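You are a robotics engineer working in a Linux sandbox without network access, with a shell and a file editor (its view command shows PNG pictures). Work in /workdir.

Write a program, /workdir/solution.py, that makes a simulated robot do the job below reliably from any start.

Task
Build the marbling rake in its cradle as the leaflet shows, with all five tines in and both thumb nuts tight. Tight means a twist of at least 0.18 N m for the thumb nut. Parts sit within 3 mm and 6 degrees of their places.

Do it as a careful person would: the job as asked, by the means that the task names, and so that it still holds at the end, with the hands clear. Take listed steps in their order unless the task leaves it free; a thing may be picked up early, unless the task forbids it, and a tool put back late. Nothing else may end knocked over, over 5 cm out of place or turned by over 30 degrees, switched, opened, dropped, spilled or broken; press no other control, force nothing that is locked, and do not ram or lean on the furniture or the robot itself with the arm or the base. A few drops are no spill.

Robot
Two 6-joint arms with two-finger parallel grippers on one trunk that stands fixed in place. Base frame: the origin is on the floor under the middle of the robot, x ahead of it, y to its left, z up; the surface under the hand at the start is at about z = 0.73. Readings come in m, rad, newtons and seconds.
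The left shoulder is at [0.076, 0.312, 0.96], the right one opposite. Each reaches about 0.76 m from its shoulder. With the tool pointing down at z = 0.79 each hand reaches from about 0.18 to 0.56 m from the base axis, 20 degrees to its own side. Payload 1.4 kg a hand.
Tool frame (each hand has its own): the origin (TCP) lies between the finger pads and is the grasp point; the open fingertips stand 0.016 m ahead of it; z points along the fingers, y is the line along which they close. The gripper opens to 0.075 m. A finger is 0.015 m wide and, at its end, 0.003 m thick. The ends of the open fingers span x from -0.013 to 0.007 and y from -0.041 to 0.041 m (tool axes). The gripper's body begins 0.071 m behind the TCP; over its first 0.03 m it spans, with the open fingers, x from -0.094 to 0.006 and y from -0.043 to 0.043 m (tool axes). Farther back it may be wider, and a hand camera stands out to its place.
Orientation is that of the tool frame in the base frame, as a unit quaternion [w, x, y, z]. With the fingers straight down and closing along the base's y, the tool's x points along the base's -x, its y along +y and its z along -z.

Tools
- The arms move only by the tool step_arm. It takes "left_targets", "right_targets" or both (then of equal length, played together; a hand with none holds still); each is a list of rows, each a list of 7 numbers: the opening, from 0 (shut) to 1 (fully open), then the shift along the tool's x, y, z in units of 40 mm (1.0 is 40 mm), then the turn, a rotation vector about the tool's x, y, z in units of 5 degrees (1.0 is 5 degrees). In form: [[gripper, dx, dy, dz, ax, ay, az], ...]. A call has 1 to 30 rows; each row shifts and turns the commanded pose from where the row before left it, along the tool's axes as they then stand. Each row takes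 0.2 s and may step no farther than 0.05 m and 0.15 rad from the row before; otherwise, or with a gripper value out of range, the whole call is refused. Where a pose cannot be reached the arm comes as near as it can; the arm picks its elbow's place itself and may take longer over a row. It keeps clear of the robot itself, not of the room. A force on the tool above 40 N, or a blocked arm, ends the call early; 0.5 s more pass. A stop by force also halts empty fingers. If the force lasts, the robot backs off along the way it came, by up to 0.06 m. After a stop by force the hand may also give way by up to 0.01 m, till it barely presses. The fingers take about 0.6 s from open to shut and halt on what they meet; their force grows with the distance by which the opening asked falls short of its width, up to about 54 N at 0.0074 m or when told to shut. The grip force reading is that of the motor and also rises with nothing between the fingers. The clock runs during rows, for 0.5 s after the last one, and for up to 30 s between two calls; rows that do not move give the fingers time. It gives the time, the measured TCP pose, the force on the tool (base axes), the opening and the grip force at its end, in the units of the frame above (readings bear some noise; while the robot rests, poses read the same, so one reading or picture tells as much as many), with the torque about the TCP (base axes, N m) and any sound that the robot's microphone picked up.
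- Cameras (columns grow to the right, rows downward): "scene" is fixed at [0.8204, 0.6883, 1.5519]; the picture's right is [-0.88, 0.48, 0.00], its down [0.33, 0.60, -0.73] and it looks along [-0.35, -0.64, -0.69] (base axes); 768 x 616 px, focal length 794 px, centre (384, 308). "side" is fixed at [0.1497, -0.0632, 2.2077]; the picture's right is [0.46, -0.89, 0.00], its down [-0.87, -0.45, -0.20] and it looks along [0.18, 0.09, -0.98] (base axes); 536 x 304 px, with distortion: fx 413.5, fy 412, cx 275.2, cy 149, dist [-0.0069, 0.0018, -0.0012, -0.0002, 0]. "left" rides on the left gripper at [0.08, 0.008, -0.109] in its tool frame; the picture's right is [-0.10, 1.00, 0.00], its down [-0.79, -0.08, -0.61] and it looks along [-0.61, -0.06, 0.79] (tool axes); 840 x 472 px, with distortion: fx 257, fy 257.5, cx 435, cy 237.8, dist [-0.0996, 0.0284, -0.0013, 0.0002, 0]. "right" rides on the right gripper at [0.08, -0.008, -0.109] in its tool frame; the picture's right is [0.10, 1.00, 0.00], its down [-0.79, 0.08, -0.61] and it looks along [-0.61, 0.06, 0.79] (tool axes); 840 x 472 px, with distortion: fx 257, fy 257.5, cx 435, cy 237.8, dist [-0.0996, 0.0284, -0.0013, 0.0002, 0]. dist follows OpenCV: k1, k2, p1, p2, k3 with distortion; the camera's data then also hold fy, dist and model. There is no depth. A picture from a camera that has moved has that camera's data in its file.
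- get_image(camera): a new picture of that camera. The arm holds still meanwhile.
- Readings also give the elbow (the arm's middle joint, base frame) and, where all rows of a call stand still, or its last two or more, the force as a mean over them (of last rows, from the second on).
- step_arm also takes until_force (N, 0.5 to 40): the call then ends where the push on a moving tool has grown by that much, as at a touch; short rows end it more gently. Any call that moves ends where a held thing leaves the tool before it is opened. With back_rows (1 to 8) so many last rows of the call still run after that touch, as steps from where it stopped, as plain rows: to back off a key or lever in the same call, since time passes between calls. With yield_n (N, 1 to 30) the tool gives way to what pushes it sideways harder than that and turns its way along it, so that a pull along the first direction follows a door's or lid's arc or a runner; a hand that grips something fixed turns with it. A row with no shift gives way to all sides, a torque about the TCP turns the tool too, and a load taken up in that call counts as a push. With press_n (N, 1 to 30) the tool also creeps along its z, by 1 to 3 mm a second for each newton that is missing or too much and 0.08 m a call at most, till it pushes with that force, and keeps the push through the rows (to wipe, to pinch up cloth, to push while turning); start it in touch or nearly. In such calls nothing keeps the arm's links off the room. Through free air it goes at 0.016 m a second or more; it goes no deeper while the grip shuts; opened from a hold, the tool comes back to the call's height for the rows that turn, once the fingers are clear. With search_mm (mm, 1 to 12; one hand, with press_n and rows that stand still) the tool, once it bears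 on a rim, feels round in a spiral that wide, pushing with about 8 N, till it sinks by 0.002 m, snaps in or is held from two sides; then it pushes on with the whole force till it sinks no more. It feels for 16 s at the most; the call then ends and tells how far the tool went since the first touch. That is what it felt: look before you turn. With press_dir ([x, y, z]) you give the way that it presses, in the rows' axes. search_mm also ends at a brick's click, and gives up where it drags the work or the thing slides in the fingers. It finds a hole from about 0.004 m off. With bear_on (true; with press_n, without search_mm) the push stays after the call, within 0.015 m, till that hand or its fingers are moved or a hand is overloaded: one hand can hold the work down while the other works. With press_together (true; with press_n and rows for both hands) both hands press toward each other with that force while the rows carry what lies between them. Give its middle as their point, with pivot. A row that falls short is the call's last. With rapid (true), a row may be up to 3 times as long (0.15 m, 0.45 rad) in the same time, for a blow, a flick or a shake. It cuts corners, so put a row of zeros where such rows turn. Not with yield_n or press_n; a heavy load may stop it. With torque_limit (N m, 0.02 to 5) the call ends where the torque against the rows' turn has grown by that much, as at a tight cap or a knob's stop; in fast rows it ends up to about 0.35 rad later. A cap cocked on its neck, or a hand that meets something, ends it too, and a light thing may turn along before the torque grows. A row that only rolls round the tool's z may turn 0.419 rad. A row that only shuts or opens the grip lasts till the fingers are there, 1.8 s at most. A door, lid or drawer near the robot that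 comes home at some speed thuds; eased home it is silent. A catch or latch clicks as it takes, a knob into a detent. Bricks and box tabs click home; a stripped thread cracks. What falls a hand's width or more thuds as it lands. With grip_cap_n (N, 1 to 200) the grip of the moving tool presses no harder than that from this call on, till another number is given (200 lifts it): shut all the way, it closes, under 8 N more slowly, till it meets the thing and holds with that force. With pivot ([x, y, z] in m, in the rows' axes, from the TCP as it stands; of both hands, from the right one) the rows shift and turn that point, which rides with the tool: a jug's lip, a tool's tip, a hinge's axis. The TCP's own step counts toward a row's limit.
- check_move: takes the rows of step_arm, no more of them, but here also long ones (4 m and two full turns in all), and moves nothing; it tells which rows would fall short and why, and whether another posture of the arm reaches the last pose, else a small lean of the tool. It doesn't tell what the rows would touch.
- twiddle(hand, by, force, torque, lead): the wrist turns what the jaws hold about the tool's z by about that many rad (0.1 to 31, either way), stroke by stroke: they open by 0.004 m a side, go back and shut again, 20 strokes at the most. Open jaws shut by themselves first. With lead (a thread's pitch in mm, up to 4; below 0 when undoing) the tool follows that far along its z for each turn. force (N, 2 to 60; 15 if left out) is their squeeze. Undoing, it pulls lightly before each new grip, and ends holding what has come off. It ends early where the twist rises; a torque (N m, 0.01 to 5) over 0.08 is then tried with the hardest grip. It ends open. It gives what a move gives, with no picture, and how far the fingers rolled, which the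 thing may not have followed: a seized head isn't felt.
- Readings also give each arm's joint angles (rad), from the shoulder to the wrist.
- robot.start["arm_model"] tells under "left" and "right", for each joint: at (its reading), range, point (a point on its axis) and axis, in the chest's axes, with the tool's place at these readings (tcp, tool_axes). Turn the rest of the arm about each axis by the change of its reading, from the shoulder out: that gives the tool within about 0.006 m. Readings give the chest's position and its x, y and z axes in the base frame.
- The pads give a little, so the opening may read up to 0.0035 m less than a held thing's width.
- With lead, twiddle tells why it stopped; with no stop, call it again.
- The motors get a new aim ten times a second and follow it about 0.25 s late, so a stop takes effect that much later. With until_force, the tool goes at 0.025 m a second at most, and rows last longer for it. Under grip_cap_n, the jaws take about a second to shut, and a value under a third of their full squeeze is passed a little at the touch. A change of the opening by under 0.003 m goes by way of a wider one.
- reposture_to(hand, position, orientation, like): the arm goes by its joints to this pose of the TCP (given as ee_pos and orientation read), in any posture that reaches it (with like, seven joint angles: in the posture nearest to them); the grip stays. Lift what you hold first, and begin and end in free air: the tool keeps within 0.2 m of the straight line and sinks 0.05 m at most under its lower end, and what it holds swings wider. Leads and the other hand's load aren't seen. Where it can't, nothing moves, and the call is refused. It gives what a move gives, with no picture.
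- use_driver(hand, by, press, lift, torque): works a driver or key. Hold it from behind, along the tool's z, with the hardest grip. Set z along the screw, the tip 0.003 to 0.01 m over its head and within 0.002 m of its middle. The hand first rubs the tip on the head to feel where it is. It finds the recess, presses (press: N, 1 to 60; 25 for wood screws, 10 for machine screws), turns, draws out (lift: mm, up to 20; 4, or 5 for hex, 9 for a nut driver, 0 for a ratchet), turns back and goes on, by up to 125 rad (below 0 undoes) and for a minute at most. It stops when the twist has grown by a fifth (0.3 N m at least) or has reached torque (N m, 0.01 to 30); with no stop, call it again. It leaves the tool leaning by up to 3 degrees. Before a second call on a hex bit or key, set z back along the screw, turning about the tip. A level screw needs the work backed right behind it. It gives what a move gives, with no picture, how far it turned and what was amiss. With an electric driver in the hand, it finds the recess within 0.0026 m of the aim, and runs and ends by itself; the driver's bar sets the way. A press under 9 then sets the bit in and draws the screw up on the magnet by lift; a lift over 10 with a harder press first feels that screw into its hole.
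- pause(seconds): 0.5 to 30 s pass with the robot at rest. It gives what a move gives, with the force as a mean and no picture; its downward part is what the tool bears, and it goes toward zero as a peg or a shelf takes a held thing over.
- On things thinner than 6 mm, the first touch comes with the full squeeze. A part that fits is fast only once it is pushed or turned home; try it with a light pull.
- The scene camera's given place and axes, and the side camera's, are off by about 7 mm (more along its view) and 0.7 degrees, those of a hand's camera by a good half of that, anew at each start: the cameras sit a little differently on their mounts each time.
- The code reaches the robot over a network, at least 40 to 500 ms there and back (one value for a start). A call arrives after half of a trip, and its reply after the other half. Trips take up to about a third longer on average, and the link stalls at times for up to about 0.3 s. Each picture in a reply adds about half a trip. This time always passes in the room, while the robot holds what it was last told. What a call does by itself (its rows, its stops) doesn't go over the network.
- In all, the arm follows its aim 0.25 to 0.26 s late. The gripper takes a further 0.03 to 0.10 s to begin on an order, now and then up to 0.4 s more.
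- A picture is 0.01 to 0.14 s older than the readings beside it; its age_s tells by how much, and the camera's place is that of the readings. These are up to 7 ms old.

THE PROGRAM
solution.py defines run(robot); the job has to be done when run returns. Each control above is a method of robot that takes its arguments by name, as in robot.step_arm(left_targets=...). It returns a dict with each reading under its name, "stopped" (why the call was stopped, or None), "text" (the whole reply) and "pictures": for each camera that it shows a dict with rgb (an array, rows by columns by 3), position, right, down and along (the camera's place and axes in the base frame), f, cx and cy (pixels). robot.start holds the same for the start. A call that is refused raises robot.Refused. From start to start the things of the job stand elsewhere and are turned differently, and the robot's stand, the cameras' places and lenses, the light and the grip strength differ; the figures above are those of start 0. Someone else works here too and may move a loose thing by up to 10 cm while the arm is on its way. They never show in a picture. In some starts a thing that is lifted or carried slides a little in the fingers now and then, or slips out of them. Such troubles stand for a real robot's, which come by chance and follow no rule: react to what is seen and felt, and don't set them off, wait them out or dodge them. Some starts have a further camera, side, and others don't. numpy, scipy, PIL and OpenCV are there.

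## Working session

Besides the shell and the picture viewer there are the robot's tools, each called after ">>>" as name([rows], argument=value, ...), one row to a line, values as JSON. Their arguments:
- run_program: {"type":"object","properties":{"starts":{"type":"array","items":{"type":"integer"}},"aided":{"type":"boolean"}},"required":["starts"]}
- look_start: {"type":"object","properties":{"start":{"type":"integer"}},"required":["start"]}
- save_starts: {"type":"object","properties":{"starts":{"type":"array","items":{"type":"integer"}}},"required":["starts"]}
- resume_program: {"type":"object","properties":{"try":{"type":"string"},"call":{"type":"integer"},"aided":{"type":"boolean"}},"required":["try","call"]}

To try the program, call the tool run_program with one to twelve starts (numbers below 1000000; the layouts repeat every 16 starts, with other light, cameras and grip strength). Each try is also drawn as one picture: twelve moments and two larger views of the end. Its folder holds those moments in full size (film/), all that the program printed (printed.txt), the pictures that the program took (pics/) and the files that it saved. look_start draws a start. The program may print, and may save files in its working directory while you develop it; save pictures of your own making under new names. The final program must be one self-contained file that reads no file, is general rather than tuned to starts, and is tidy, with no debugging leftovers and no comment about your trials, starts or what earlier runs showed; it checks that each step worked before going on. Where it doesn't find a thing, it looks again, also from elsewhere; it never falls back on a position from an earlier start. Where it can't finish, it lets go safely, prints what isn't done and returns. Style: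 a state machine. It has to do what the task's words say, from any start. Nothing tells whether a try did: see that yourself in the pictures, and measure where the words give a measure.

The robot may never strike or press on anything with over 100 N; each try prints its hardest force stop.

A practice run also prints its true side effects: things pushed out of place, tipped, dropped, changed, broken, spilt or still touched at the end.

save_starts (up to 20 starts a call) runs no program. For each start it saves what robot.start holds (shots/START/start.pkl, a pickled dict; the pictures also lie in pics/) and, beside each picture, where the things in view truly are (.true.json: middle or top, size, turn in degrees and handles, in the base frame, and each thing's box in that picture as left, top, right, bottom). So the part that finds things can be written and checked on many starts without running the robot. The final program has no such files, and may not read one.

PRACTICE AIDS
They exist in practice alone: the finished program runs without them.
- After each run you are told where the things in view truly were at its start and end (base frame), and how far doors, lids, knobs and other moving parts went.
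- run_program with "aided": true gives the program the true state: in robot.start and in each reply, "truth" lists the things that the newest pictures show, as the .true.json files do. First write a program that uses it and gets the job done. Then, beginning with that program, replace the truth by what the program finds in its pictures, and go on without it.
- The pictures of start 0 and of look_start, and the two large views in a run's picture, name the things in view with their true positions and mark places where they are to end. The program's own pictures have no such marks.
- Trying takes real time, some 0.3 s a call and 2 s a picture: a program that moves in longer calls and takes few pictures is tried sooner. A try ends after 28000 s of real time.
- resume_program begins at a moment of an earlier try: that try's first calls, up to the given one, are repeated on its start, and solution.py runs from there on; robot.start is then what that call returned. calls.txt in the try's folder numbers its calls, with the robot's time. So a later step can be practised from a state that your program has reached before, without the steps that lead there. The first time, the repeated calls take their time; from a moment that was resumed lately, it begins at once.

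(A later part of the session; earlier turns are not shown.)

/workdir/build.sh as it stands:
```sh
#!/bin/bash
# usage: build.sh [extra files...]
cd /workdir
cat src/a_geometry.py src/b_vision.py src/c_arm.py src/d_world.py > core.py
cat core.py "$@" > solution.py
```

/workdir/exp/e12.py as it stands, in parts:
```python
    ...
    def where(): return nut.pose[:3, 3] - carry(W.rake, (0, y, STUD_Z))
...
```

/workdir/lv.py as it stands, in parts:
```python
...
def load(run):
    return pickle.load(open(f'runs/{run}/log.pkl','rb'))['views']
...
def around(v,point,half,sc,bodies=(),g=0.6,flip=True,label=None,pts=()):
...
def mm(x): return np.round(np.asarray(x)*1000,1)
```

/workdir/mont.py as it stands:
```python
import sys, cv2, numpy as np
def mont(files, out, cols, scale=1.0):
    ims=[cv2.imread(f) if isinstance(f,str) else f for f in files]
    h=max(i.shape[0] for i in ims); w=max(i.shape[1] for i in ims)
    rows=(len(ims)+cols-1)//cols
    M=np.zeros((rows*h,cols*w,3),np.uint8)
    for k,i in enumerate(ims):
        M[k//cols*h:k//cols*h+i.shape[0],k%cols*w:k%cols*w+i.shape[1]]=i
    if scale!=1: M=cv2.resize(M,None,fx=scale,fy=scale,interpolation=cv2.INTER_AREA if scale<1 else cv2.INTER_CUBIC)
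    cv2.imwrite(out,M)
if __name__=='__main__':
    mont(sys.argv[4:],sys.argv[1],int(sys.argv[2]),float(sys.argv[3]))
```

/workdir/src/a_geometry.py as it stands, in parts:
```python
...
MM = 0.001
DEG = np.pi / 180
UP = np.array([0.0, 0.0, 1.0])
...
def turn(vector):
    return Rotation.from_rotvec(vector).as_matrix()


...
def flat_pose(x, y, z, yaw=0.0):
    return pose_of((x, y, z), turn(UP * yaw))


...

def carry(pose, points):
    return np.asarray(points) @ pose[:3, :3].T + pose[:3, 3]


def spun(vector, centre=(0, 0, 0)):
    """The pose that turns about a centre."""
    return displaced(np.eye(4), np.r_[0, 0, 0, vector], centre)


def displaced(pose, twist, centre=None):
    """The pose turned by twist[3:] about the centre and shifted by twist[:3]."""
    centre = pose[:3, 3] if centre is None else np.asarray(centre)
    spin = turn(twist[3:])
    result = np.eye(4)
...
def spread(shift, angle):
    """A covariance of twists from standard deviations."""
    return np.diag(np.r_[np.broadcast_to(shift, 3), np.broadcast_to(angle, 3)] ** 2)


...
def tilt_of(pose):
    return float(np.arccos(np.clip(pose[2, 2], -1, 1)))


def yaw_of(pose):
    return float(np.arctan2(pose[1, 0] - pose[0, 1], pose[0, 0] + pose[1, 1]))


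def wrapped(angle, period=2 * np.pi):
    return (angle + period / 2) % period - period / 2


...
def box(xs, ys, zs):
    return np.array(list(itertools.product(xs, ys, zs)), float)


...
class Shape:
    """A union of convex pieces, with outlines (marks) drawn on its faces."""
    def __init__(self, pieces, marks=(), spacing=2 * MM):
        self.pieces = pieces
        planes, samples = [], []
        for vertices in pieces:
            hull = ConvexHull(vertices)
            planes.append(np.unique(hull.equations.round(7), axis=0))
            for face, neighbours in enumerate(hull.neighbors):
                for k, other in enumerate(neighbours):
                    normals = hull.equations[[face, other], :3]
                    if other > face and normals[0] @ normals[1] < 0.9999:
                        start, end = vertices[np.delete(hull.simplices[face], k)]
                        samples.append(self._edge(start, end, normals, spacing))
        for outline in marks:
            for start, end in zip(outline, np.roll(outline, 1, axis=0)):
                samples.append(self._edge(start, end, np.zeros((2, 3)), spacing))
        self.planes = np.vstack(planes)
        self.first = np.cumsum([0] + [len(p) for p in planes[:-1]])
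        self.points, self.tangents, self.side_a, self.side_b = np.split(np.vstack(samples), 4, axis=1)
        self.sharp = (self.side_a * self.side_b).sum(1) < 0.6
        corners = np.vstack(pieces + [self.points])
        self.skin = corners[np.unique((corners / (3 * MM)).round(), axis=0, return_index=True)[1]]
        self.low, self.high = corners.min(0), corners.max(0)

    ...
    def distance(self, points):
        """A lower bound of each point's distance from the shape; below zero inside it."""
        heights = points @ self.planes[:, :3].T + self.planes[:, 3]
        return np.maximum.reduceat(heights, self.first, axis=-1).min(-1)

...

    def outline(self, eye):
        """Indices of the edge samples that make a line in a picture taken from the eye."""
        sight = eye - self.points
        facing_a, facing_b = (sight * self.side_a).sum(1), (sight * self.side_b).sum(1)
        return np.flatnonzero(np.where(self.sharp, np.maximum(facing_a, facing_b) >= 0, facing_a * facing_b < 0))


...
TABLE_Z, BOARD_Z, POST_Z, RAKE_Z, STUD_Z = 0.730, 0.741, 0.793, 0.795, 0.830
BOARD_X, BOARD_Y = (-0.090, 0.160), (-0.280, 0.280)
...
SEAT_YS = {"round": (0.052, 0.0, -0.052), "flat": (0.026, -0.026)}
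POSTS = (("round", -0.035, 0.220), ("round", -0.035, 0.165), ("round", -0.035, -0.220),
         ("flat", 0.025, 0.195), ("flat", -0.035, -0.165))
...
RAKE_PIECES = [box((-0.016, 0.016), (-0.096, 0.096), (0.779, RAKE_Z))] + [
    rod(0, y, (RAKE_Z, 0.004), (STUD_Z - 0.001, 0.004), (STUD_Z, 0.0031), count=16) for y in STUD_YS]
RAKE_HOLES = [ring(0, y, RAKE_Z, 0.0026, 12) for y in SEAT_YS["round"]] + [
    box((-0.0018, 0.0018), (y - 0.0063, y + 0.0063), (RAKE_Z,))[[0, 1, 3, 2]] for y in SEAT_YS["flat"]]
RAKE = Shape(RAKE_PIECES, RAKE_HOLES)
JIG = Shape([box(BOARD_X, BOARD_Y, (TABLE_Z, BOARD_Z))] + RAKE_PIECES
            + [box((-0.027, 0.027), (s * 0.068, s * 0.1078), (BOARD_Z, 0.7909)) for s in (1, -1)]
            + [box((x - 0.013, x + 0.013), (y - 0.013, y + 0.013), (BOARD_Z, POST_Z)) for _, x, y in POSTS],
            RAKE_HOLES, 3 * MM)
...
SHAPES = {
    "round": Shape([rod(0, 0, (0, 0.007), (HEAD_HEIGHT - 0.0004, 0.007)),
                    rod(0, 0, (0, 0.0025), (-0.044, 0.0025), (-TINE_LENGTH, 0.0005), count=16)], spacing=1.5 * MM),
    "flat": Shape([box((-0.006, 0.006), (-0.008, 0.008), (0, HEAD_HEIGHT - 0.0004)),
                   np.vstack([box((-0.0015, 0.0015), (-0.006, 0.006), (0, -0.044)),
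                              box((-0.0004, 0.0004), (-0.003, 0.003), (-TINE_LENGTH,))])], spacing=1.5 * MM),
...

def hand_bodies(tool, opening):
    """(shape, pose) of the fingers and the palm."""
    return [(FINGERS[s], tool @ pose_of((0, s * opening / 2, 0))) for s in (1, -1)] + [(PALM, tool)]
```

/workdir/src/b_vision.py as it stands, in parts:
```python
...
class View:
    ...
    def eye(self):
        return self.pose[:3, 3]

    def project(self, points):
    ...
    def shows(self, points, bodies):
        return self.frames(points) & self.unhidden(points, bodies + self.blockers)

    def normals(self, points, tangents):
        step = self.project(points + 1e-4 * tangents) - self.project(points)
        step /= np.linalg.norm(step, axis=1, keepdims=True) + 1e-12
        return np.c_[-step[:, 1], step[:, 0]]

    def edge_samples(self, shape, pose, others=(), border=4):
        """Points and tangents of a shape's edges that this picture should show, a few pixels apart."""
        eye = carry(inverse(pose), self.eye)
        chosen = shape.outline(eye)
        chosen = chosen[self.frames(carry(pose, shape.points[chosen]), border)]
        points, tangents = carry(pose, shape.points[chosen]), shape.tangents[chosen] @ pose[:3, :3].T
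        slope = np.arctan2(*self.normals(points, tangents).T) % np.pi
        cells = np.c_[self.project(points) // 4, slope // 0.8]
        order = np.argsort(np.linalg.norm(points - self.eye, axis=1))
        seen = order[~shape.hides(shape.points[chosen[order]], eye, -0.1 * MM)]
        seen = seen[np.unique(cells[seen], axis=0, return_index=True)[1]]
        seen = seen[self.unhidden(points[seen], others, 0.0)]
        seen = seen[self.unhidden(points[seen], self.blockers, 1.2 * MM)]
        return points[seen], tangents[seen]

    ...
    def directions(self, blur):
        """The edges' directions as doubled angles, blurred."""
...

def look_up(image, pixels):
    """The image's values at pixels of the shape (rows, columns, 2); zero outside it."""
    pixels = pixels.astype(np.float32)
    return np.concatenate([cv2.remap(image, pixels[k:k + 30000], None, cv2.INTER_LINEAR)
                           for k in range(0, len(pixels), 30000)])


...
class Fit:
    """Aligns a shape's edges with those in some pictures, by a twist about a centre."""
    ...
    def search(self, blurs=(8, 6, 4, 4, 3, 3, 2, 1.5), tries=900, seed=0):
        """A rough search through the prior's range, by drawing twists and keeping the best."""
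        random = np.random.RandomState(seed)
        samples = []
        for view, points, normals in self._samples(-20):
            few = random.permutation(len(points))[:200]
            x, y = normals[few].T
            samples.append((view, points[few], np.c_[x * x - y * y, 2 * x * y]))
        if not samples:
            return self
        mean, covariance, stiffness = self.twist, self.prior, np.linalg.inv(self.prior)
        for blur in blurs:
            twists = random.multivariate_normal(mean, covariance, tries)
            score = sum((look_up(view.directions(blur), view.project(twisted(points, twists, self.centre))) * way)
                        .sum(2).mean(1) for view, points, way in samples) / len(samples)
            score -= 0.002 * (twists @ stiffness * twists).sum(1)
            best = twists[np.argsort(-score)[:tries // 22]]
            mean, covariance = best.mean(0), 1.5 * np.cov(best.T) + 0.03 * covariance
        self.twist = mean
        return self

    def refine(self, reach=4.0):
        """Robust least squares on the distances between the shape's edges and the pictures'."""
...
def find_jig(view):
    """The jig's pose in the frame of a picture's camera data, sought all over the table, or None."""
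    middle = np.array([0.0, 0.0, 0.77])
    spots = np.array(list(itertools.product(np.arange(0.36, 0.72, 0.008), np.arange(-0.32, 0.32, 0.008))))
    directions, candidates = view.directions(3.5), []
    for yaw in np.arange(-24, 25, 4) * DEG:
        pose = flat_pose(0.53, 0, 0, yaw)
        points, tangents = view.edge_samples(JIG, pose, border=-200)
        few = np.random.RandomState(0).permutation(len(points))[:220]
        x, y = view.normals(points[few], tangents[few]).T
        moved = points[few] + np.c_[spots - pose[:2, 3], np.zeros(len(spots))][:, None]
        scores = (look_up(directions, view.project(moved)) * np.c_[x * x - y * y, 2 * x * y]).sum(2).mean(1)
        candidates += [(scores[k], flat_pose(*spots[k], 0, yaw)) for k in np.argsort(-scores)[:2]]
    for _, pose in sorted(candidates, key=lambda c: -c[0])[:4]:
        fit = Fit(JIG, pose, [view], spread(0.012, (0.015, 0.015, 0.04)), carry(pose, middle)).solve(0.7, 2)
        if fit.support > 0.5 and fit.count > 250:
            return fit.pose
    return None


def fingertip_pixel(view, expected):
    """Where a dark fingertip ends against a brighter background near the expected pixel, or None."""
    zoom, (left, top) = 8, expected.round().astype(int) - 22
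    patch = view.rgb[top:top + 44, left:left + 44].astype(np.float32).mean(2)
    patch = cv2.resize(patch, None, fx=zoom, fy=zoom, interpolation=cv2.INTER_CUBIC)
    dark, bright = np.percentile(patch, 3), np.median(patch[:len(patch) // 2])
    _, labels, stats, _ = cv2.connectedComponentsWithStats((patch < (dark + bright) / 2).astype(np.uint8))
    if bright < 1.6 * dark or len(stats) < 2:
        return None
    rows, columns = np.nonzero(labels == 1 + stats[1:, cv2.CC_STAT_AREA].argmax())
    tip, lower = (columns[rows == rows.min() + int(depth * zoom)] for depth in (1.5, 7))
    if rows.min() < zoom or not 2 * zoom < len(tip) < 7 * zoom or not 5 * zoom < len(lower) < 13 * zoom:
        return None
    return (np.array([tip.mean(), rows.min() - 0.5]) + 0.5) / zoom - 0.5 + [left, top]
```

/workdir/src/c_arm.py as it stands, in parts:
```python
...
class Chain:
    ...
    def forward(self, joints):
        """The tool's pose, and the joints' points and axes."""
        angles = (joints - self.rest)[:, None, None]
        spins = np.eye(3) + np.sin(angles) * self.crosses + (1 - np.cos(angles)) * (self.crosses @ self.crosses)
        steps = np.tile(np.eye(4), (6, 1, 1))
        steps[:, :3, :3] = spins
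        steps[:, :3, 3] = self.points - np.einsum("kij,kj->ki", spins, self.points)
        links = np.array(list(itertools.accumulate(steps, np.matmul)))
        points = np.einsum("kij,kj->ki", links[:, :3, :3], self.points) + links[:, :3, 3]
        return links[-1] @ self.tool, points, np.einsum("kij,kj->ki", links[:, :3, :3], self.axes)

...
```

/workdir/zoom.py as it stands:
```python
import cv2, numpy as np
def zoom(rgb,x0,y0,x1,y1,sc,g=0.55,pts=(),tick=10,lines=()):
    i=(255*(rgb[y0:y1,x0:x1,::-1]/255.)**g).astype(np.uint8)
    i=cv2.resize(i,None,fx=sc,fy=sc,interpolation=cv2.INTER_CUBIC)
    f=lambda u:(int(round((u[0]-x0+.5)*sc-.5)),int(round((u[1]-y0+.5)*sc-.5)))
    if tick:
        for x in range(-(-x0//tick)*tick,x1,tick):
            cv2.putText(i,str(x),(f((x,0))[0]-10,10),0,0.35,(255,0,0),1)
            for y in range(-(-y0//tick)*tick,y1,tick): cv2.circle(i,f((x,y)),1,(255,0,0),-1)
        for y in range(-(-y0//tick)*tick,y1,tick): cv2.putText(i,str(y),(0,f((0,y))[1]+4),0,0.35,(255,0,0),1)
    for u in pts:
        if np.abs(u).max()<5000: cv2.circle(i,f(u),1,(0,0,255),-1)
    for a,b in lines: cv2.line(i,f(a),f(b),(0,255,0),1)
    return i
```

```bash
cd /workdir && python - <<'E'
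import re
s=open('src/a_geometry.py').read()
s=s.replace('''        planes, samples = [], []
        for vertices in pieces:
            hull = ConvexHull(vertices)
''','''        planes, samples = [], []
        self.hulls = [ConvexHull(vertices) for vertices in pieces]
        for vertices, hull in zip(pieces, self.hulls):
''')
s=s.replace('''    def outline(self, eye):
        """Indices of the edge samples that make a line in a picture taken from the eye."""
        sight = eye - self.points
        facing_a, facing_b = (sight * self.side_a).sum(1), (sight * self.side_b).sum(1)
        return np.flatnonzero(np.where(self.sharp, np.maximum(facing_a, facing_b) >= 0, facing_a * facing_b < 0))
''','''    def outline(self, eyes):
        """Which edge samples make a line in a picture taken from an eye, or from each of several."""
        facing_a, facing_b = (eyes @ side.T - (self.points * side).sum(1) for side in (self.side_a, self.side_b))
        return np.where(self.sharp, np.maximum(facing_a, facing_b) >= 0, facing_a * facing_b < 0)

    def surface(self, count, pieces):
        """Points spread evenly over the outside of the first so many pieces, and their normals."""
        random = np.random.RandomState(0)
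        triangles = np.vstack([hull.points[hull.simplices] for hull in self.hulls[:pieces]])
        normals = np.vstack([hull.equations[:, :3] for hull in self.hulls[:pieces]])
        areas = np.linalg.norm(np.cross(triangles[:, 1] - triangles[:, 0], triangles[:, 2] - triangles[:, 0]), axis=1)
        chosen = np.searchsorted(np.cumsum(areas) / areas.sum(), (np.arange(count) + 0.5) / count)
        points = (triangles[chosen] * random.dirichlet(np.ones(3), count)[..., None]).sum(1)
        outside = self.distance(points + 0.1 * MM * normals[chosen]) > 0
        return points[outside], normals[chosen[outside]]
''')
s=s.replace('''def carry(pose, points):
    return np.asarray(points) @ pose[:3, :3].T + pose[:3, 3]
''','''def carry(pose, points):
    return np.asarray(points) @ pose[:3, :3].T + pose[:3, 3]


def carry_each(poses, points):
    return points @ poses[:, :3, :3].transpose(0, 2, 1) + poses[:, None, :3, 3]


def poses_of(positions, axes):
    poses = np.tile(np.eye(4), (len(positions), 1, 1))
    poses[:, :3, 3], poses[:, :3, :3] = positions, axes
    return poses
''')
s=s.replace('''RAKE = Shape(RAKE_PIECES, RAKE_HOLES)
JIG = Shape([box(BOARD_X, BOARD_Y, (TABLE_Z, BOARD_Z))] + RAKE_PIECES
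            + [box((-0.027, 0.027), (s * 0.068, s * 0.1078), (BOARD_Z, 0.7909)) for s in (1, -1)]
''','''RAKE = Shape(RAKE_PIECES, RAKE_HOLES)
CRADLE_PIECES = [box((-0.027, 0.027), (s * 0.068, s * 0.1078), (BOARD_Z, 0.7909)) for s in (1, -1)]
JIG = Shape([box(BOARD_X, BOARD_Y, (TABLE_Z, BOARD_Z))] + RAKE_PIECES + CRADLE_PIECES
''')
s=s.replace('''

def hand_bodies(tool, opening):''','''
ARM_LINK = Shape([box((-0.05, 0.31), (-0.05, 0.05), (-0.05, 0.05))], spacing=1.0)


def hand_bodies(tool, opening):''')
open('src/a_geometry.py','w').write(s)
s=open('src/b_vision.py').read()
s=s.replace("chosen = shape.outline(eye)\n","chosen = np.flatnonzero(shape.outline(eye))\n")
s=s.replace('''        step /= np.linalg.norm(step, axis=1, keepdims=True) + 1e-12
        return np.c_[-step[:, 1], step[:, 0]]
''','''        return step[..., ::-1] * [-1, 1] / (np.linalg.norm(step, axis=-1, keepdims=True) + 1e-12)

    def cover(self, pieces, margin):
        """A mask of the pixels that show any of the convex pieces, widened by so many pixels."""
        mask = np.zeros(self.rgb.shape[:2], np.uint8)
        for vertices in pieces:
            points = np.vstack([vertices, *((1 - share) * vertices + share * vertices[k] for share in (1 / 3, 2 / 3)
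                                            for k in range(0, len(vertices), len(vertices) // 8 + 1))])
            points = points[(points - self.eye) @ self.pose[:3, 2] > 0.01]
            if len(points):
                cv2.fillConvexPoly(mask, cv2.convexHull(self.project(points).round().astype(np.int32)), 1)
        return cv2.dilate(mask, np.ones((2 * margin + 1,) * 2, np.uint8)) > 0
''')
s=s.replace('''            x, y = normals[few].T
            samples.append((view, points[few], np.c_[x * x - y * y, 2 * x * y]))''','''            samples.append((view, points[few], doubled(normals[few])))''')
s=s.replace('''        x, y = view.normals(points[few], tangents[few]).T
''','''        ways = doubled(view.normals(points[few], tangents[few]))
''').replace("view.project(moved)) * np.c_[x * x - y * y, 2 * x * y])","view.project(moved)) * ways)")
s=s.replace('''def look_up(image, pixels):''','''def doubled(normals):
    x, y = normals[..., 0], normals[..., 1]
    return np.stack([x * x - y * y, 2 * x * y], -1)


def look_up(image, pixels):''')
s=s.replace('''def fingertip_pixel(view, expected):
    """Where a dark fingertip ends against a brighter background near the expected pixel, or None."""
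    zoom, (left, top) = 8, expected.round().astype(int) - 22
    patch = view.rgb[top:top + 44, left:left + 44].astype(np.float32).mean(2)
    patch = cv2.resize(patch, None,''','''def fingertip_pixel(grey, expected):
    """Where a dark fingertip ends against a brighter background near the expected pixel, or None."""
    zoom, (left, top) = 8, expected.round().astype(int) - 22
    patch = cv2.resize(grey[top:top + 44, left:left + 44], None,''').replace("bright < 1.6 * dark","bright < 1.45 * dark")
open('src/b_vision.py','w').write(s)
E
cat > src/b_search.py <<'E'

# ---------------------------------------------------------------- finding loose parts

# A part's colour: rows (brightness, red over green, green over blue, offset) that are all above zero on it.
# The three are logarithms, taken against the grey board in the same picture.
TINTS = {"round": [(0, -10, 0, -3.0)],
         "flat": [(0, 0, 10, -6.8)],
         "handle": [(0, 20, 0, -3.5), (0, 20, -20, 1.3), (-10, 0, 0, -0.8)],
         "nut": [(-8, 0, 0, -3.4), (0, -20, 0, 3.0), (0, 10, 0, 2.5), (0, 0, -20, 3.8)]}
# How a part may come to rest: turns about its x and y in degrees.
RESTS = {"round": [(0, -84), (0, -84), (0, 0), (0, 180)],
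         "flat": [(0, -84), (84, 0), (0, 0), (0, 180)],
         "handle": [(0, 0), (0, 0), (0, 0), (0, 100)],
         "nut": [(0, 0), (0, 30), (0, 90), (0, 180)]}
FIELD = np.array([(-0.36, -0.48), (0.22, 0.48)])
BOARD_POINTS = box(np.arange(-0.08, 0.151, 0.01), np.arange(-0.27, 0.271, 0.01), (BOARD_Z,))


def pieces_of(bodies):
    return [carry(pose, piece) for shape, pose in bodies for piece in shape.pieces]


def ground_under(points):
    x, y = points[..., 0], points[..., 1]
    return np.where((x > BOARD_X[0]) & (x < BOARD_X[1]) & (abs(y) < BOARD_Y[1]), BOARD_Z, TABLE_Z)


class Search:
    """Seeks a kind of part in any pose, by its colour and its edges in several pictures."""

    def __init__(self, kind, things):
        self.kind, self.shape, self.things = kind, SHAPES[kind], things
        self.points, self.normals = self.shape.surface(90, 1 if kind in SEAT_YS else 2)
        self.middle = self.points.mean(0)
        self.corners = np.vstack(self.shape.pieces)
        self.corners = self.corners[np.unique((self.corners / (5 * MM)).round(), axis=0, return_index=True)[1]]
        self.random = np.random.RandomState(0)
        self.pictures = []

    def add(self, view):
        """Takes in a picture: +1 where it shows the part's colour, -1 where not, and 0 where it cannot tell."""
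        board = BOARD_POINTS[view.shows(BOARD_POINTS + MM * UP, [(JIG, np.eye(4))] + self.things)]
        if len(board) < 20:
            return
        red, green, blue = np.moveaxis(2 * np.log(view.tone + 0.02), 2, 0)
        tints = np.dstack([(red + green + blue) / 3, red - green, green - blue])
        tints -= np.median(look_up(tints, view.project(board)[None])[0], axis=0)
        rows = np.array(TINTS[self.kind], np.float32)
        signs = (tints @ rows[:, :3].T + rows[:, 3]).min(2).clip(-1, 1)
        alike = [thing for thing in self.things if thing[0] is self.shape]
        signs[view.cover(pieces_of(view.blockers + alike) + CRADLE_PIECES * (self.kind == "nut"), 2)] = 0
        signs[view.cover(JIG.pieces[1:] + pieces_of(self.things), 1) & (signs < 0)] = 0
        self.pictures.append((view, signs))

    def colour_score(self, poses, pictures):
        points, normals = carry_each(poses, self.points), self.normals @ poses[:, :3, :3].transpose(0, 2, 1)
        total, weights = 0.0, 0.5
        for view, signs in pictures:
            sights = view.eye - carry_each(poses, self.middle[None])
            distances = np.linalg.norm(sights[:, 0], axis=1)
            shares = 4 * (normals * sights).sum(2).clip(0) / distances[:, None]
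            seen = look_up(signs, view.project(points))
            weight = np.minimum(view.focal[0] / distances / 1300, 1.5)
            total, weights = total + weight * (shares * seen).mean(1), weights + 0.5 * weight * (shares * abs(seen)).mean(1)
        corners = carry_each(poses, self.corners)
        gaps = (corners[..., 2] - ground_under(corners)).min(1)
        return total / weights * (1 - np.clip(gaps / 0.04, 0, 0.3)) + np.minimum(gaps + 1.5 * MM, 0) / 0.01

    def edge_score(self, poses, pictures, blur):
        total, order = 0.0, self.random.permutation(len(self.shape.points))
        for view, _ in pictures:
            eyes = np.einsum("kij,ki->kj", poses[:, :3, :3], view.eye - poses[:, :3, 3])
            chosen = order[np.argsort(~self.shape.outline(eyes)[:, order], axis=1, kind="stable")[:, :80]]
            points = carry_each(poses, self.shape.points[chosen])
            ways = doubled(view.normals(points, self.shape.tangents[chosen] @ poses[:, :3, :3].transpose(0, 2, 1)))
            total = total + (look_up(view.directions(blur), view.project(points)) * ways).sum(2).mean(1)
        return total / len(pictures)

    def attitudes(self, count):
        """Axes in which the part may lie: mostly as it comes to rest, but now and then anyhow."""
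        random, rests = self.random, np.array(RESTS[self.kind]) * DEG
        wobble = random.normal(size=(count, 3)) * random.choice((0.02, 0.15, 1.5), (count, 1), p=(0.5, 0.35, 0.15))
        return (turn(UP * random.uniform(0, 2 * np.pi, (count, 1))) @ turn(wobble)
                @ turn(np.c_[rests[random.randint(len(rests), size=count)], np.zeros(count)]))

    def guesses(self, view, signs, count):
        """Poses that would put the part on pixels of its colour."""
        pixels = np.argwhere(signs > 0.5)[:, ::-1]
        if len(pixels) < 8:
            return np.zeros((0, 4, 4))
        count *= 4
        rays, axes = view.rays(pixels[self.random.randint(len(pixels), size=count)]), self.attitudes(count)
        offsets = np.einsum("kij,kj->ki", axes, self.points[self.random.randint(len(self.points), size=count)])
        heights = self.random.choice((TABLE_Z, BOARD_Z, RAKE_Z, 0.82), count, p=(0.4, 0.45, 0.075, 0.075))
        heights += offsets[:, 2] - (axes[:, 2] @ self.corners.T).min(1)
        places = view.eye + rays * ((view.eye[2] - heights) / np.maximum(-rays[:, 2], 0.01))[:, None] - offsets
        inside = ((places[:, :2] > FIELD[0]) & (places[:, :2] < FIELD[1])).all(1)
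        return poses_of(places, axes)[inside][:count // 4]

    def evolve(self, poses, score, steps):
        """Keeps the best poses and shakes them, less and less; gives the last of them, best first, and the best score."""
        for step in steps:
            best = poses[np.argsort(-score(poses, step))[:100]]
            poses = np.repeat(best, 7, axis=0)
            shakes = self.random.normal(size=(len(poses), 6)) * step * self.random.uniform(0, 1.5, (len(poses), 1))
            axes = turn(shakes[:, 3:] * 2.5 / np.linalg.norm(self.shape.high - self.shape.low)) @ poses[:, :3, :3]
            middles = carry_each(poses, self.middle[None])[:, 0] + shakes[:, :3]
            poses = np.vstack([best, poses_of(middles - axes @ self.middle, axes)])
        scores = score(poses, steps[-1])
        return poses[np.argsort(-scores)], scores.max()

    def roughly(self):
        """The most likely pose by colour alone, and its score; None where no picture shows the colour."""
        poses = np.vstack([np.zeros((0, 4, 4))] + [self.guesses(*picture, 4000 // len(self.pictures)) for picture in self.pictures])
        if not len(poses):
            return None, 0.0
        poses, score = self.evolve(poses, lambda poses, _: self.colour_score(poses, self.pictures), np.multiply((6, 5, 4, 3, 2, 2, 1), MM))
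        return poses[0], score

    def close_pictures(self, pose):
        """The pictures that show the part in this pose well, the best first."""
        points, rated = carry(pose, self.points[::3]), []
        for view, signs in self.pictures:
            share = view.shows(points, [(JIG, np.eye(4))] + self.things).mean()
            rated.append((share * view.focal[0] / np.linalg.norm(view.eye - points.mean(0)), view, signs))
        return [(view, signs) for worth, view, signs in sorted(rated, key=lambda entry: -entry[0]) if worth > 800]

    def exactly(self, pose, pictures):
        """The fit of the part's edges near a rough pose, whose axes may be wrong."""
        fits = []
        for seeded in (True, False, False):
            axes = np.tile(pose[:3, :3], (100, 1, 1)) if seeded else self.attitudes(1500)
            poses = poses_of(carry(pose, self.middle) - axes @ self.middle, axes)
            poses, _ = self.evolve(poses, lambda poses, step: self.colour_score(poses, pictures)
                                   + 2 * self.edge_score(poses, pictures, 1 + 600 * step), np.multiply((3, 3, 2, 2, 1.5, 1, 0.7, 0.5), MM))
            fits.append(Fit(self.shape, poses[0], [view for view, _ in pictures], spread(2 * MM, 0.06),
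                            carry(poses[0], self.middle), [(JIG, np.eye(4))] + self.things).refine(3))
        return max(fits, key=lambda fit: fit.support * fit.count ** 0.3)
E
sed -i 's#cat src/a_geometry.py src/b_vision.py src/c_arm.py#cat src/a_geometry.py src/b_vision.py src/b_search.py src/c_arm.py#' build.sh && ./build.sh && cat > t17.py <<'E'
from lv import *
import sys,time
for run in sys.argv[1:]:
    L=pickle.load(open(f'runs/{run}/log.pkl','rb'))
    vs=[view(d) for d in L['views']]
    ok=[v for v in vs if v.d['tag']=='fixed' or v.d['placed']]
    things=[(SHAPES[k],flat_pose(x,y,POST_Z)) for k,x,y in POSTS]
    ims=[]
    for kind in ('handle','nut','nut'):
        t=time.time()
        S=Search(kind,list(things))
        for v in ok:
            if v.d['tag']!='look_at': S.add(v)
        t1=time.time()
        pose,score=S.roughly()
        t2=time.time()
        T=min([p for k,p in L['truth'] if k==kind],key=lambda p:np.linalg.norm(p[:3,3]-pose[:3,3]))
        print(run,kind,'rough %.2f'%score,mm(pose[:3,3]-T[:3,3]),'tilt %.0f'%(tilt_of(pose)/DEG),'t %.1f %.1f'%(t1-t,t2-t1))
        for v in ok:
            if v.d['tag']=='look_at': S.add(v)
        pics=S.close_pictures(pose)[:4]
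        t=time.time()
        f=S.exactly(pose,pics); pose=f.pose
        print('    exact',len(pics),'%.2f'%f.support,f.count,mm(pose[:3,3]-T[:3,3]),'tilt %.1f yaw %.1f'%(tilt_of(pose)/DEG,wrapped(yaw_of(pose)-yaw_of(T),np.pi)/DEG),'t %.1f'%(time.time()-t))
        for v,sg in pics:
            h=int(v.focal[0]/np.linalg.norm(v.eye-pose[:3,3])*(0.11 if kind=='handle' else 0.025))
            h=min(h,150)
            ims.append(cv2.resize(around(v,carry(pose,S.middle),h,max(2,int(150/h)),[(S.shape,pose)],flip=False),(300,300)))
        ims+=[np.zeros((300,300,3),np.uint8)]*(4-len(pics))
        things.append((S.shape,pose))
    S=Search('nut',things)
    for v in ok: S.add(v)
    pose,score=S.roughly(); print('   false nut %.2f'%score,mm(pose[:3,3]))
    mont(ims,f'v/seek_{run}.png',4)
E
python t17.py 013_start18 013_start19 013_start22 013_start31
```

```text
013_start18 handle rough 1.37 [ 0.8  0.7 -0. ] tilt 1 t 0.6 1.2Traceback (most recent call last):
  File "/workdir/t17.py", line 23, in <module>
    f=S.exactly(pose,pics); pose=f.pose
  File "/workdir/core.py", line 684, in exactly
    poses, _ = self.evolve(poses, lambda poses, step: self.colour_score(poses, pictures)
               ~~~~~~~~~~~^^^^^^^^^^^^^^^^^^^^^^^^^^^^^^^^^^^^^^^^^^^^^^^^^^^^^^^^^^^^^^
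                           + 2 * self.edge_score(poses, pictures, 1 + 600 * step), np.multiply((3, 3, 2, 2, 1.5, 1, 0.7, 0.5), MM))
                           ^^^^^^^^^^^^^^^^^^^^^^^^^^^^^^^^^^^^^^^^^^^^^^^^^^^^^^^^^^^^^^^^^^^^^^^^^^^^^^^^^^^^^^^^^^^^^^^^^^^^^^^^
  File "/workdir/core.py", line 653, in evolve
    best = poses[np.argsort(-score(poses, step))[:100]]
                             ~~~~~^^^^^^^^^^^^^
  File "/workdir/core.py", line 685, in <lambda>
    + 2 * self.edge_score(poses, pictures, 1 + 600 * step), np.multiply((3, 3, 2, 2, 1.5, 1, 0.7, 0.5), MM))
          ~~~~~~~~~~~~~~~^^^^^^^^^^^^^^^^^^^^^^^^^^^^^^^^^
  File "/workdir/core.py", line 627, in edge_score
    return total / len(pictures)
           ~~~~~~^~~~~~~~~~~~~~~
ZeroDivisionError: float division by zero
```

```bash
cd /workdir && sed -i 's/points, rated = carry(pose, self.points\[::3\]), \[\]/points, rated = carry(pose, self.points[::3]) + 2 * MM * UP, []/' src/b_search.py && ./build.sh && python t17.py 013_start18 013_start19 013_start22 013_start31
```

```text
013_start18 handle rough 1.37 [ 0.8  0.7 -0. ] tilt 1 t 0.7 1.1
    exact 1 0.70 191 [-0.2 -0.7  1. ] tilt 0.5 yaw 0.4 t 1.2
013_start18 nut rough 1.66 [-0.3 -1.4 -0.8] tilt 3 t 0.4 0.8
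    exact 4 0.85 232 [-0.2  0.2  0.3] tilt 0.4 yaw -34.6 t 4.6
013_start18 nut rough 1.53 [-38.   -5.6  -1.1] tilt 2 t 0.5 1.0
    exact 3 0.46 117 [-58.1  -9.5   2.6] tilt 37.3 yaw 11.8 t 3.3
   false nut 1.42 [ -5.8 -13.2 756.9]
013_start19 handle rough 1.30 [ 3.3 -5.7  7.2] tilt 19 t 0.4 1.1
    exact 3 0.79 880 [ 0.3 -4.7  8. ] tilt 13.6 yaw -0.5 t 4.1
013_start19 nut rough 1.53 [-1.2  0.8 19.3] tilt 170 t 0.5 0.7
    exact 4 0.79 250 [-0.1  0.1  0.2] tilt 0.2 yaw -34.3 t 4.6
013_start19 nut rough 1.43 [62.1 14.6  2.2] tilt 32 t 0.6 0.8
    exact 2 0.40 83 [52.3 20.6  6.3] tilt 42.6 yaw 84.3 t 2.4
   false nut 1.61 [ 50.5  73.4 740.2]
013_start22 handle rough 1.21 [-1.8  1.2  1.5] tilt 1 t 0.4 0.8
    exact 1 0.79 233 [ 0.  -0.  -0.2] tilt 0.5 yaw -0.4 t 1.2
013_start22 nut rough 1.53 [ 84.4 -11.5  15.2] tilt 33 t 0.4 0.7
    exact 2 0.25 76 [81.7 -3.1 17.8] tilt 38.2 yaw 9.5 t 2.2
013_start22 nut rough 1.48 [86.7 34.5 15.1] tilt 33 t 0.5 0.8
    exact 2 0.38 98 [76.3 35.3 19.9] tilt 43.9 yaw 23.6 t 2.1
   false nut 1.43 [-82.9 187.3 740.6]
013_start31 handle rough 1.28 [-0.5 -2.9  0.7] tilt 1 t 0.4 0.8
    exact 1 0.78 162 [-0.5 -1.1  1.4] tilt 0.6 yaw 0.0 t 1.1
013_start31 nut rough 1.69 [ 4.6 -2.3  0.8] tilt 16 t 0.4 0.8
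    exact 3 0.80 167 [0.1 0.  0.2] tilt 0.7 yaw 24.1 t 3.1
013_start31 nut rough 1.42 [ 15.5 -40.9   2.3] tilt 32 t 0.5 0.8
    exact 2 0.36 76 [  9.  -33.4   6.7] tilt 35.7 yaw -50.7 t 2.1
   false nut 1.23 [-12.8  51.5 742.2]
```

```bash
cd /workdir && cat > t18.py <<'E'
from lv import *
import sys
run,kind=sys.argv[1:3]
L=pickle.load(open(f'runs/{run}/log.pkl','rb'))
vs=[view(d) for d in L['views']]
things=[(SHAPES[k],flat_pose(x,y,POST_Z)) for k,x,y in POSTS]+[(SHAPES[k],p) for k,p in L['truth'] if k=='handle' and kind!='handle']
S=Search(kind,things)
ims=[]
for k in map(int,sys.argv[3:]):
    v=vs[k]; S.add(v); sg=S.pictures[-1][1]
    u=v.project(np.array([0,0,.76])).astype(int)
    x0=int(np.clip(u[0]-170,0,v.size[0]-340)); y0=int(np.clip(u[1]-110,0,v.size[1]-220))
    a=(np.sqrt(v.rgb[...,::-1]/255)*255).astype(np.uint8); b=np.dstack([(sg+1)*127]*3).astype(np.uint8)
    ims+=[a[y0:y0+220,x0:x0+340],b[y0:y0+220,x0:x0+340]]
mont(ims,'v/ev.png',4,1.2)
E
python t18.py 013_start22 nut 0 1 2 3 4 5 6 7 8 9 15 16
```

```text
(no output)
```

View /workdir/v/ev.png

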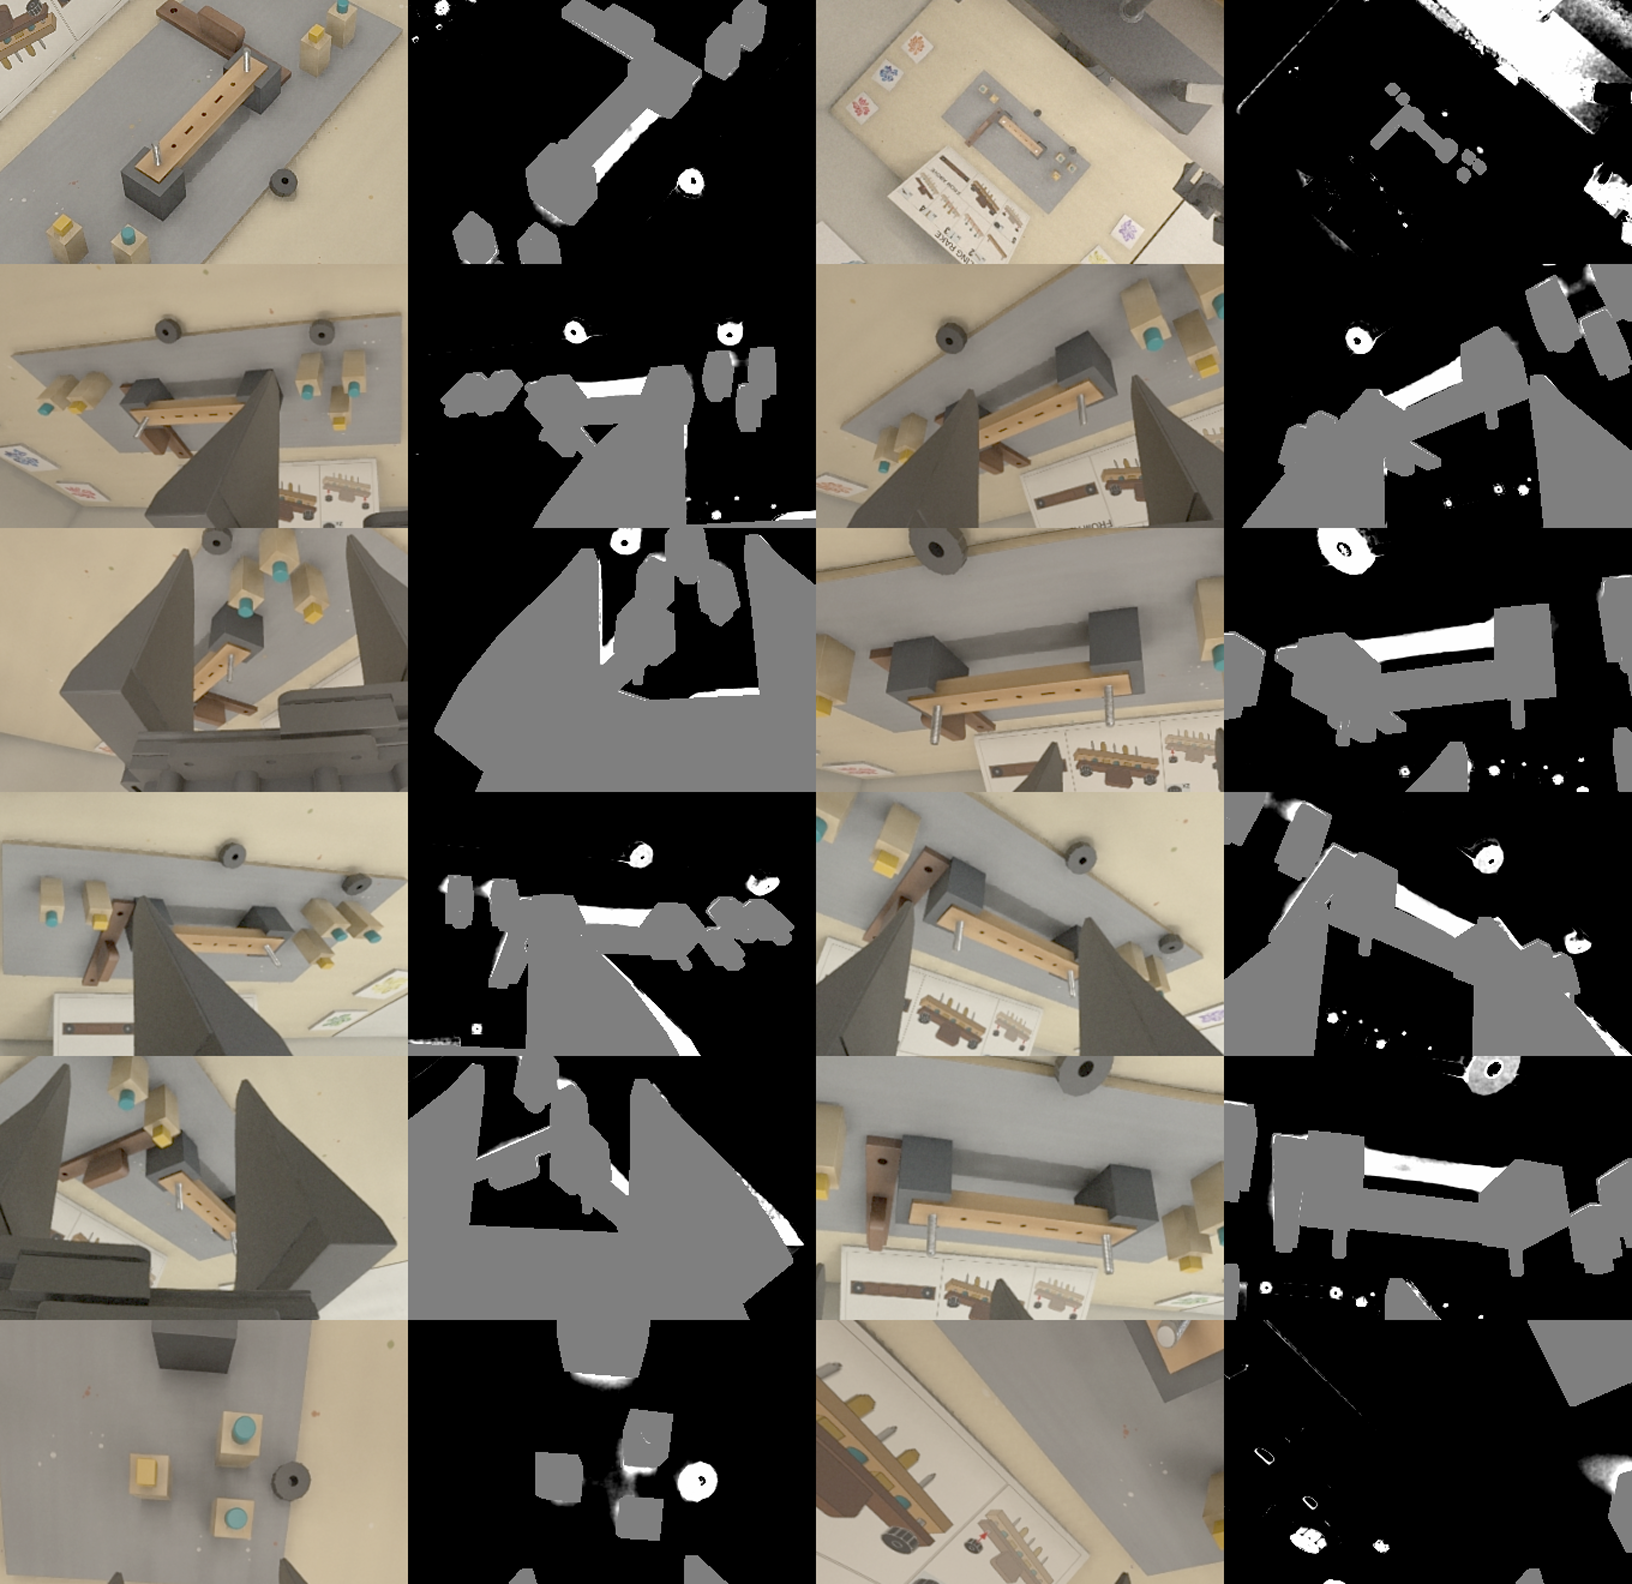

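```bash
cd /workdir && python - <<'E'
s=open('src/a_geometry.py').read()
s=s.replace('''CRADLE_PIECES = [box((-0.027, 0.027), (s * 0.068, s * 0.1078), (BOARD_Z, 0.7909)) for s in (1, -1)]
''','''CRADLE_PIECES = [box((-0.027, 0.027), (s * 0.068, s * 0.1078), (BOARD_Z, 0.7909)) for s in (1, -1)]
DARK_PIECES = CRADLE_PIECES + [box((-0.022, 0.022), (-0.068, 0.068), (BOARD_Z,))]
''')
open('src/a_geometry.py','w').write(s)
s=open('src/b_search.py').read()
s=s.replace('''        signs[view.cover(pieces_of(view.blockers + alike) + CRADLE_PIECES * (self.kind == "nut"), 2)] = 0
''','''        signs[view.cover(pieces_of(view.blockers), 4) | view.cover(pieces_of(alike) + DARK_PIECES * (self.kind == "nut"), 2)] = 0
''').replace('"nut": [(-8, 0, 0, -3.4)','"nut": [(-6, 0, 0, -2.2)')
open('src/b_search.py','w').write(s)
E
./build.sh && python t17.py 013_start18 013_start19 013_start22 013_start31
```

```text
013_start18 handle rough 1.37 [ 1.8  1.3 -0.1] tilt 2 t 0.5 0.9
    exact 1 0.68 196 [-0.6 -2.1  3.4] tilt 1.0 yaw 0.1 t 1.5
013_start18 nut rough 1.67 [ 0.5 -0.7 -1. ] tilt 4 t 0.5 1.0
    exact 4 0.84 243 [-0.2  0.1  0.2] tilt 0.3 yaw 69.0 t 5.2
013_start18 nut rough 0.89 [-293.9   42.4   91.6] tilt 55 t 0.6 1.0
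    exact 1 0.08 50 [-294.9   44.5   99.4] tilt 51.7 yaw -70.4 t 1.4
   false nut 1.08 [-358.3 -285.7  837.1]
013_start19 handle rough 1.27 [-1.8 -4.   6.3] tilt 14 t 0.4 0.9
    exact 3 0.79 878 [ 0.3 -4.7  8. ] tilt 13.6 yaw -0.5 t 3.8
013_start19 nut rough 1.59 [ 1.8 -0.6  0. ] tilt 7 t 0.5 0.9
    exact 4 0.80 241 [-0.1 -0.   0.2] tilt 0.5 yaw -6.3 t 5.2
013_start19 nut rough 1.08 [-0.2  0.2 -0.3] tilt 8 t 0.6 1.0
    exact 3 0.88 150 [ 0.  -0.3 -0. ] tilt 0.8 yaw 31.0 t 4.1
   false nut 0.78 [ -30.5 -173.6  751.8]
013_start22 handle rough 1.19 [-2.3  2.3  1.8] tilt 3 t 0.5 1.0
    exact 1 0.79 233 [ 0.1 -0.  -0.3] tilt 0.3 yaw -0.3 t 1.5
013_start22 nut rough 1.49 [-4.9 -2.   4.4] tilt 39 t 0.6 0.8
    exact 4 0.96 229 [0.1 0.1 0.1] tilt 1.3 yaw 50.7 t 4.3
013_start22 nut rough 1.38 [ 4.4  7.5 22.3] tilt 116 t 0.5 0.8
    exact 4 0.78 250 [ 2.7 -0.4  5.1] tilt 19.8 yaw 40.5 t 4.2
   false nut 0.85 [ -35.6 -174.4  739.6]
013_start31 handle rough 1.26 [-0.9 -0.7 -0.3] tilt 6 t 0.4 0.7
    exact 1 0.82 160 [-0.3 -1.1  1.3] tilt 1.1 yaw 0.0 t 1.0
013_start31 nut rough 1.37 [-0.2 -2.   0.8] tilt 18 t 0.4 0.9
    exact 4 0.78 216 [-0.  -0.2  0.1] tilt 0.6 yaw -22.2 t 4.5
013_start31 nut rough 1.10 [ 6.3  1.6 21.2] tilt 148 t 0.4 0.7
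    exact 4 0.45 285 [ 1.9  2.5 21.3] tilt 164.1 yaw -29.0 t 3.8
   false nut 0.95 [  -1.7 -109.   757.1]
```

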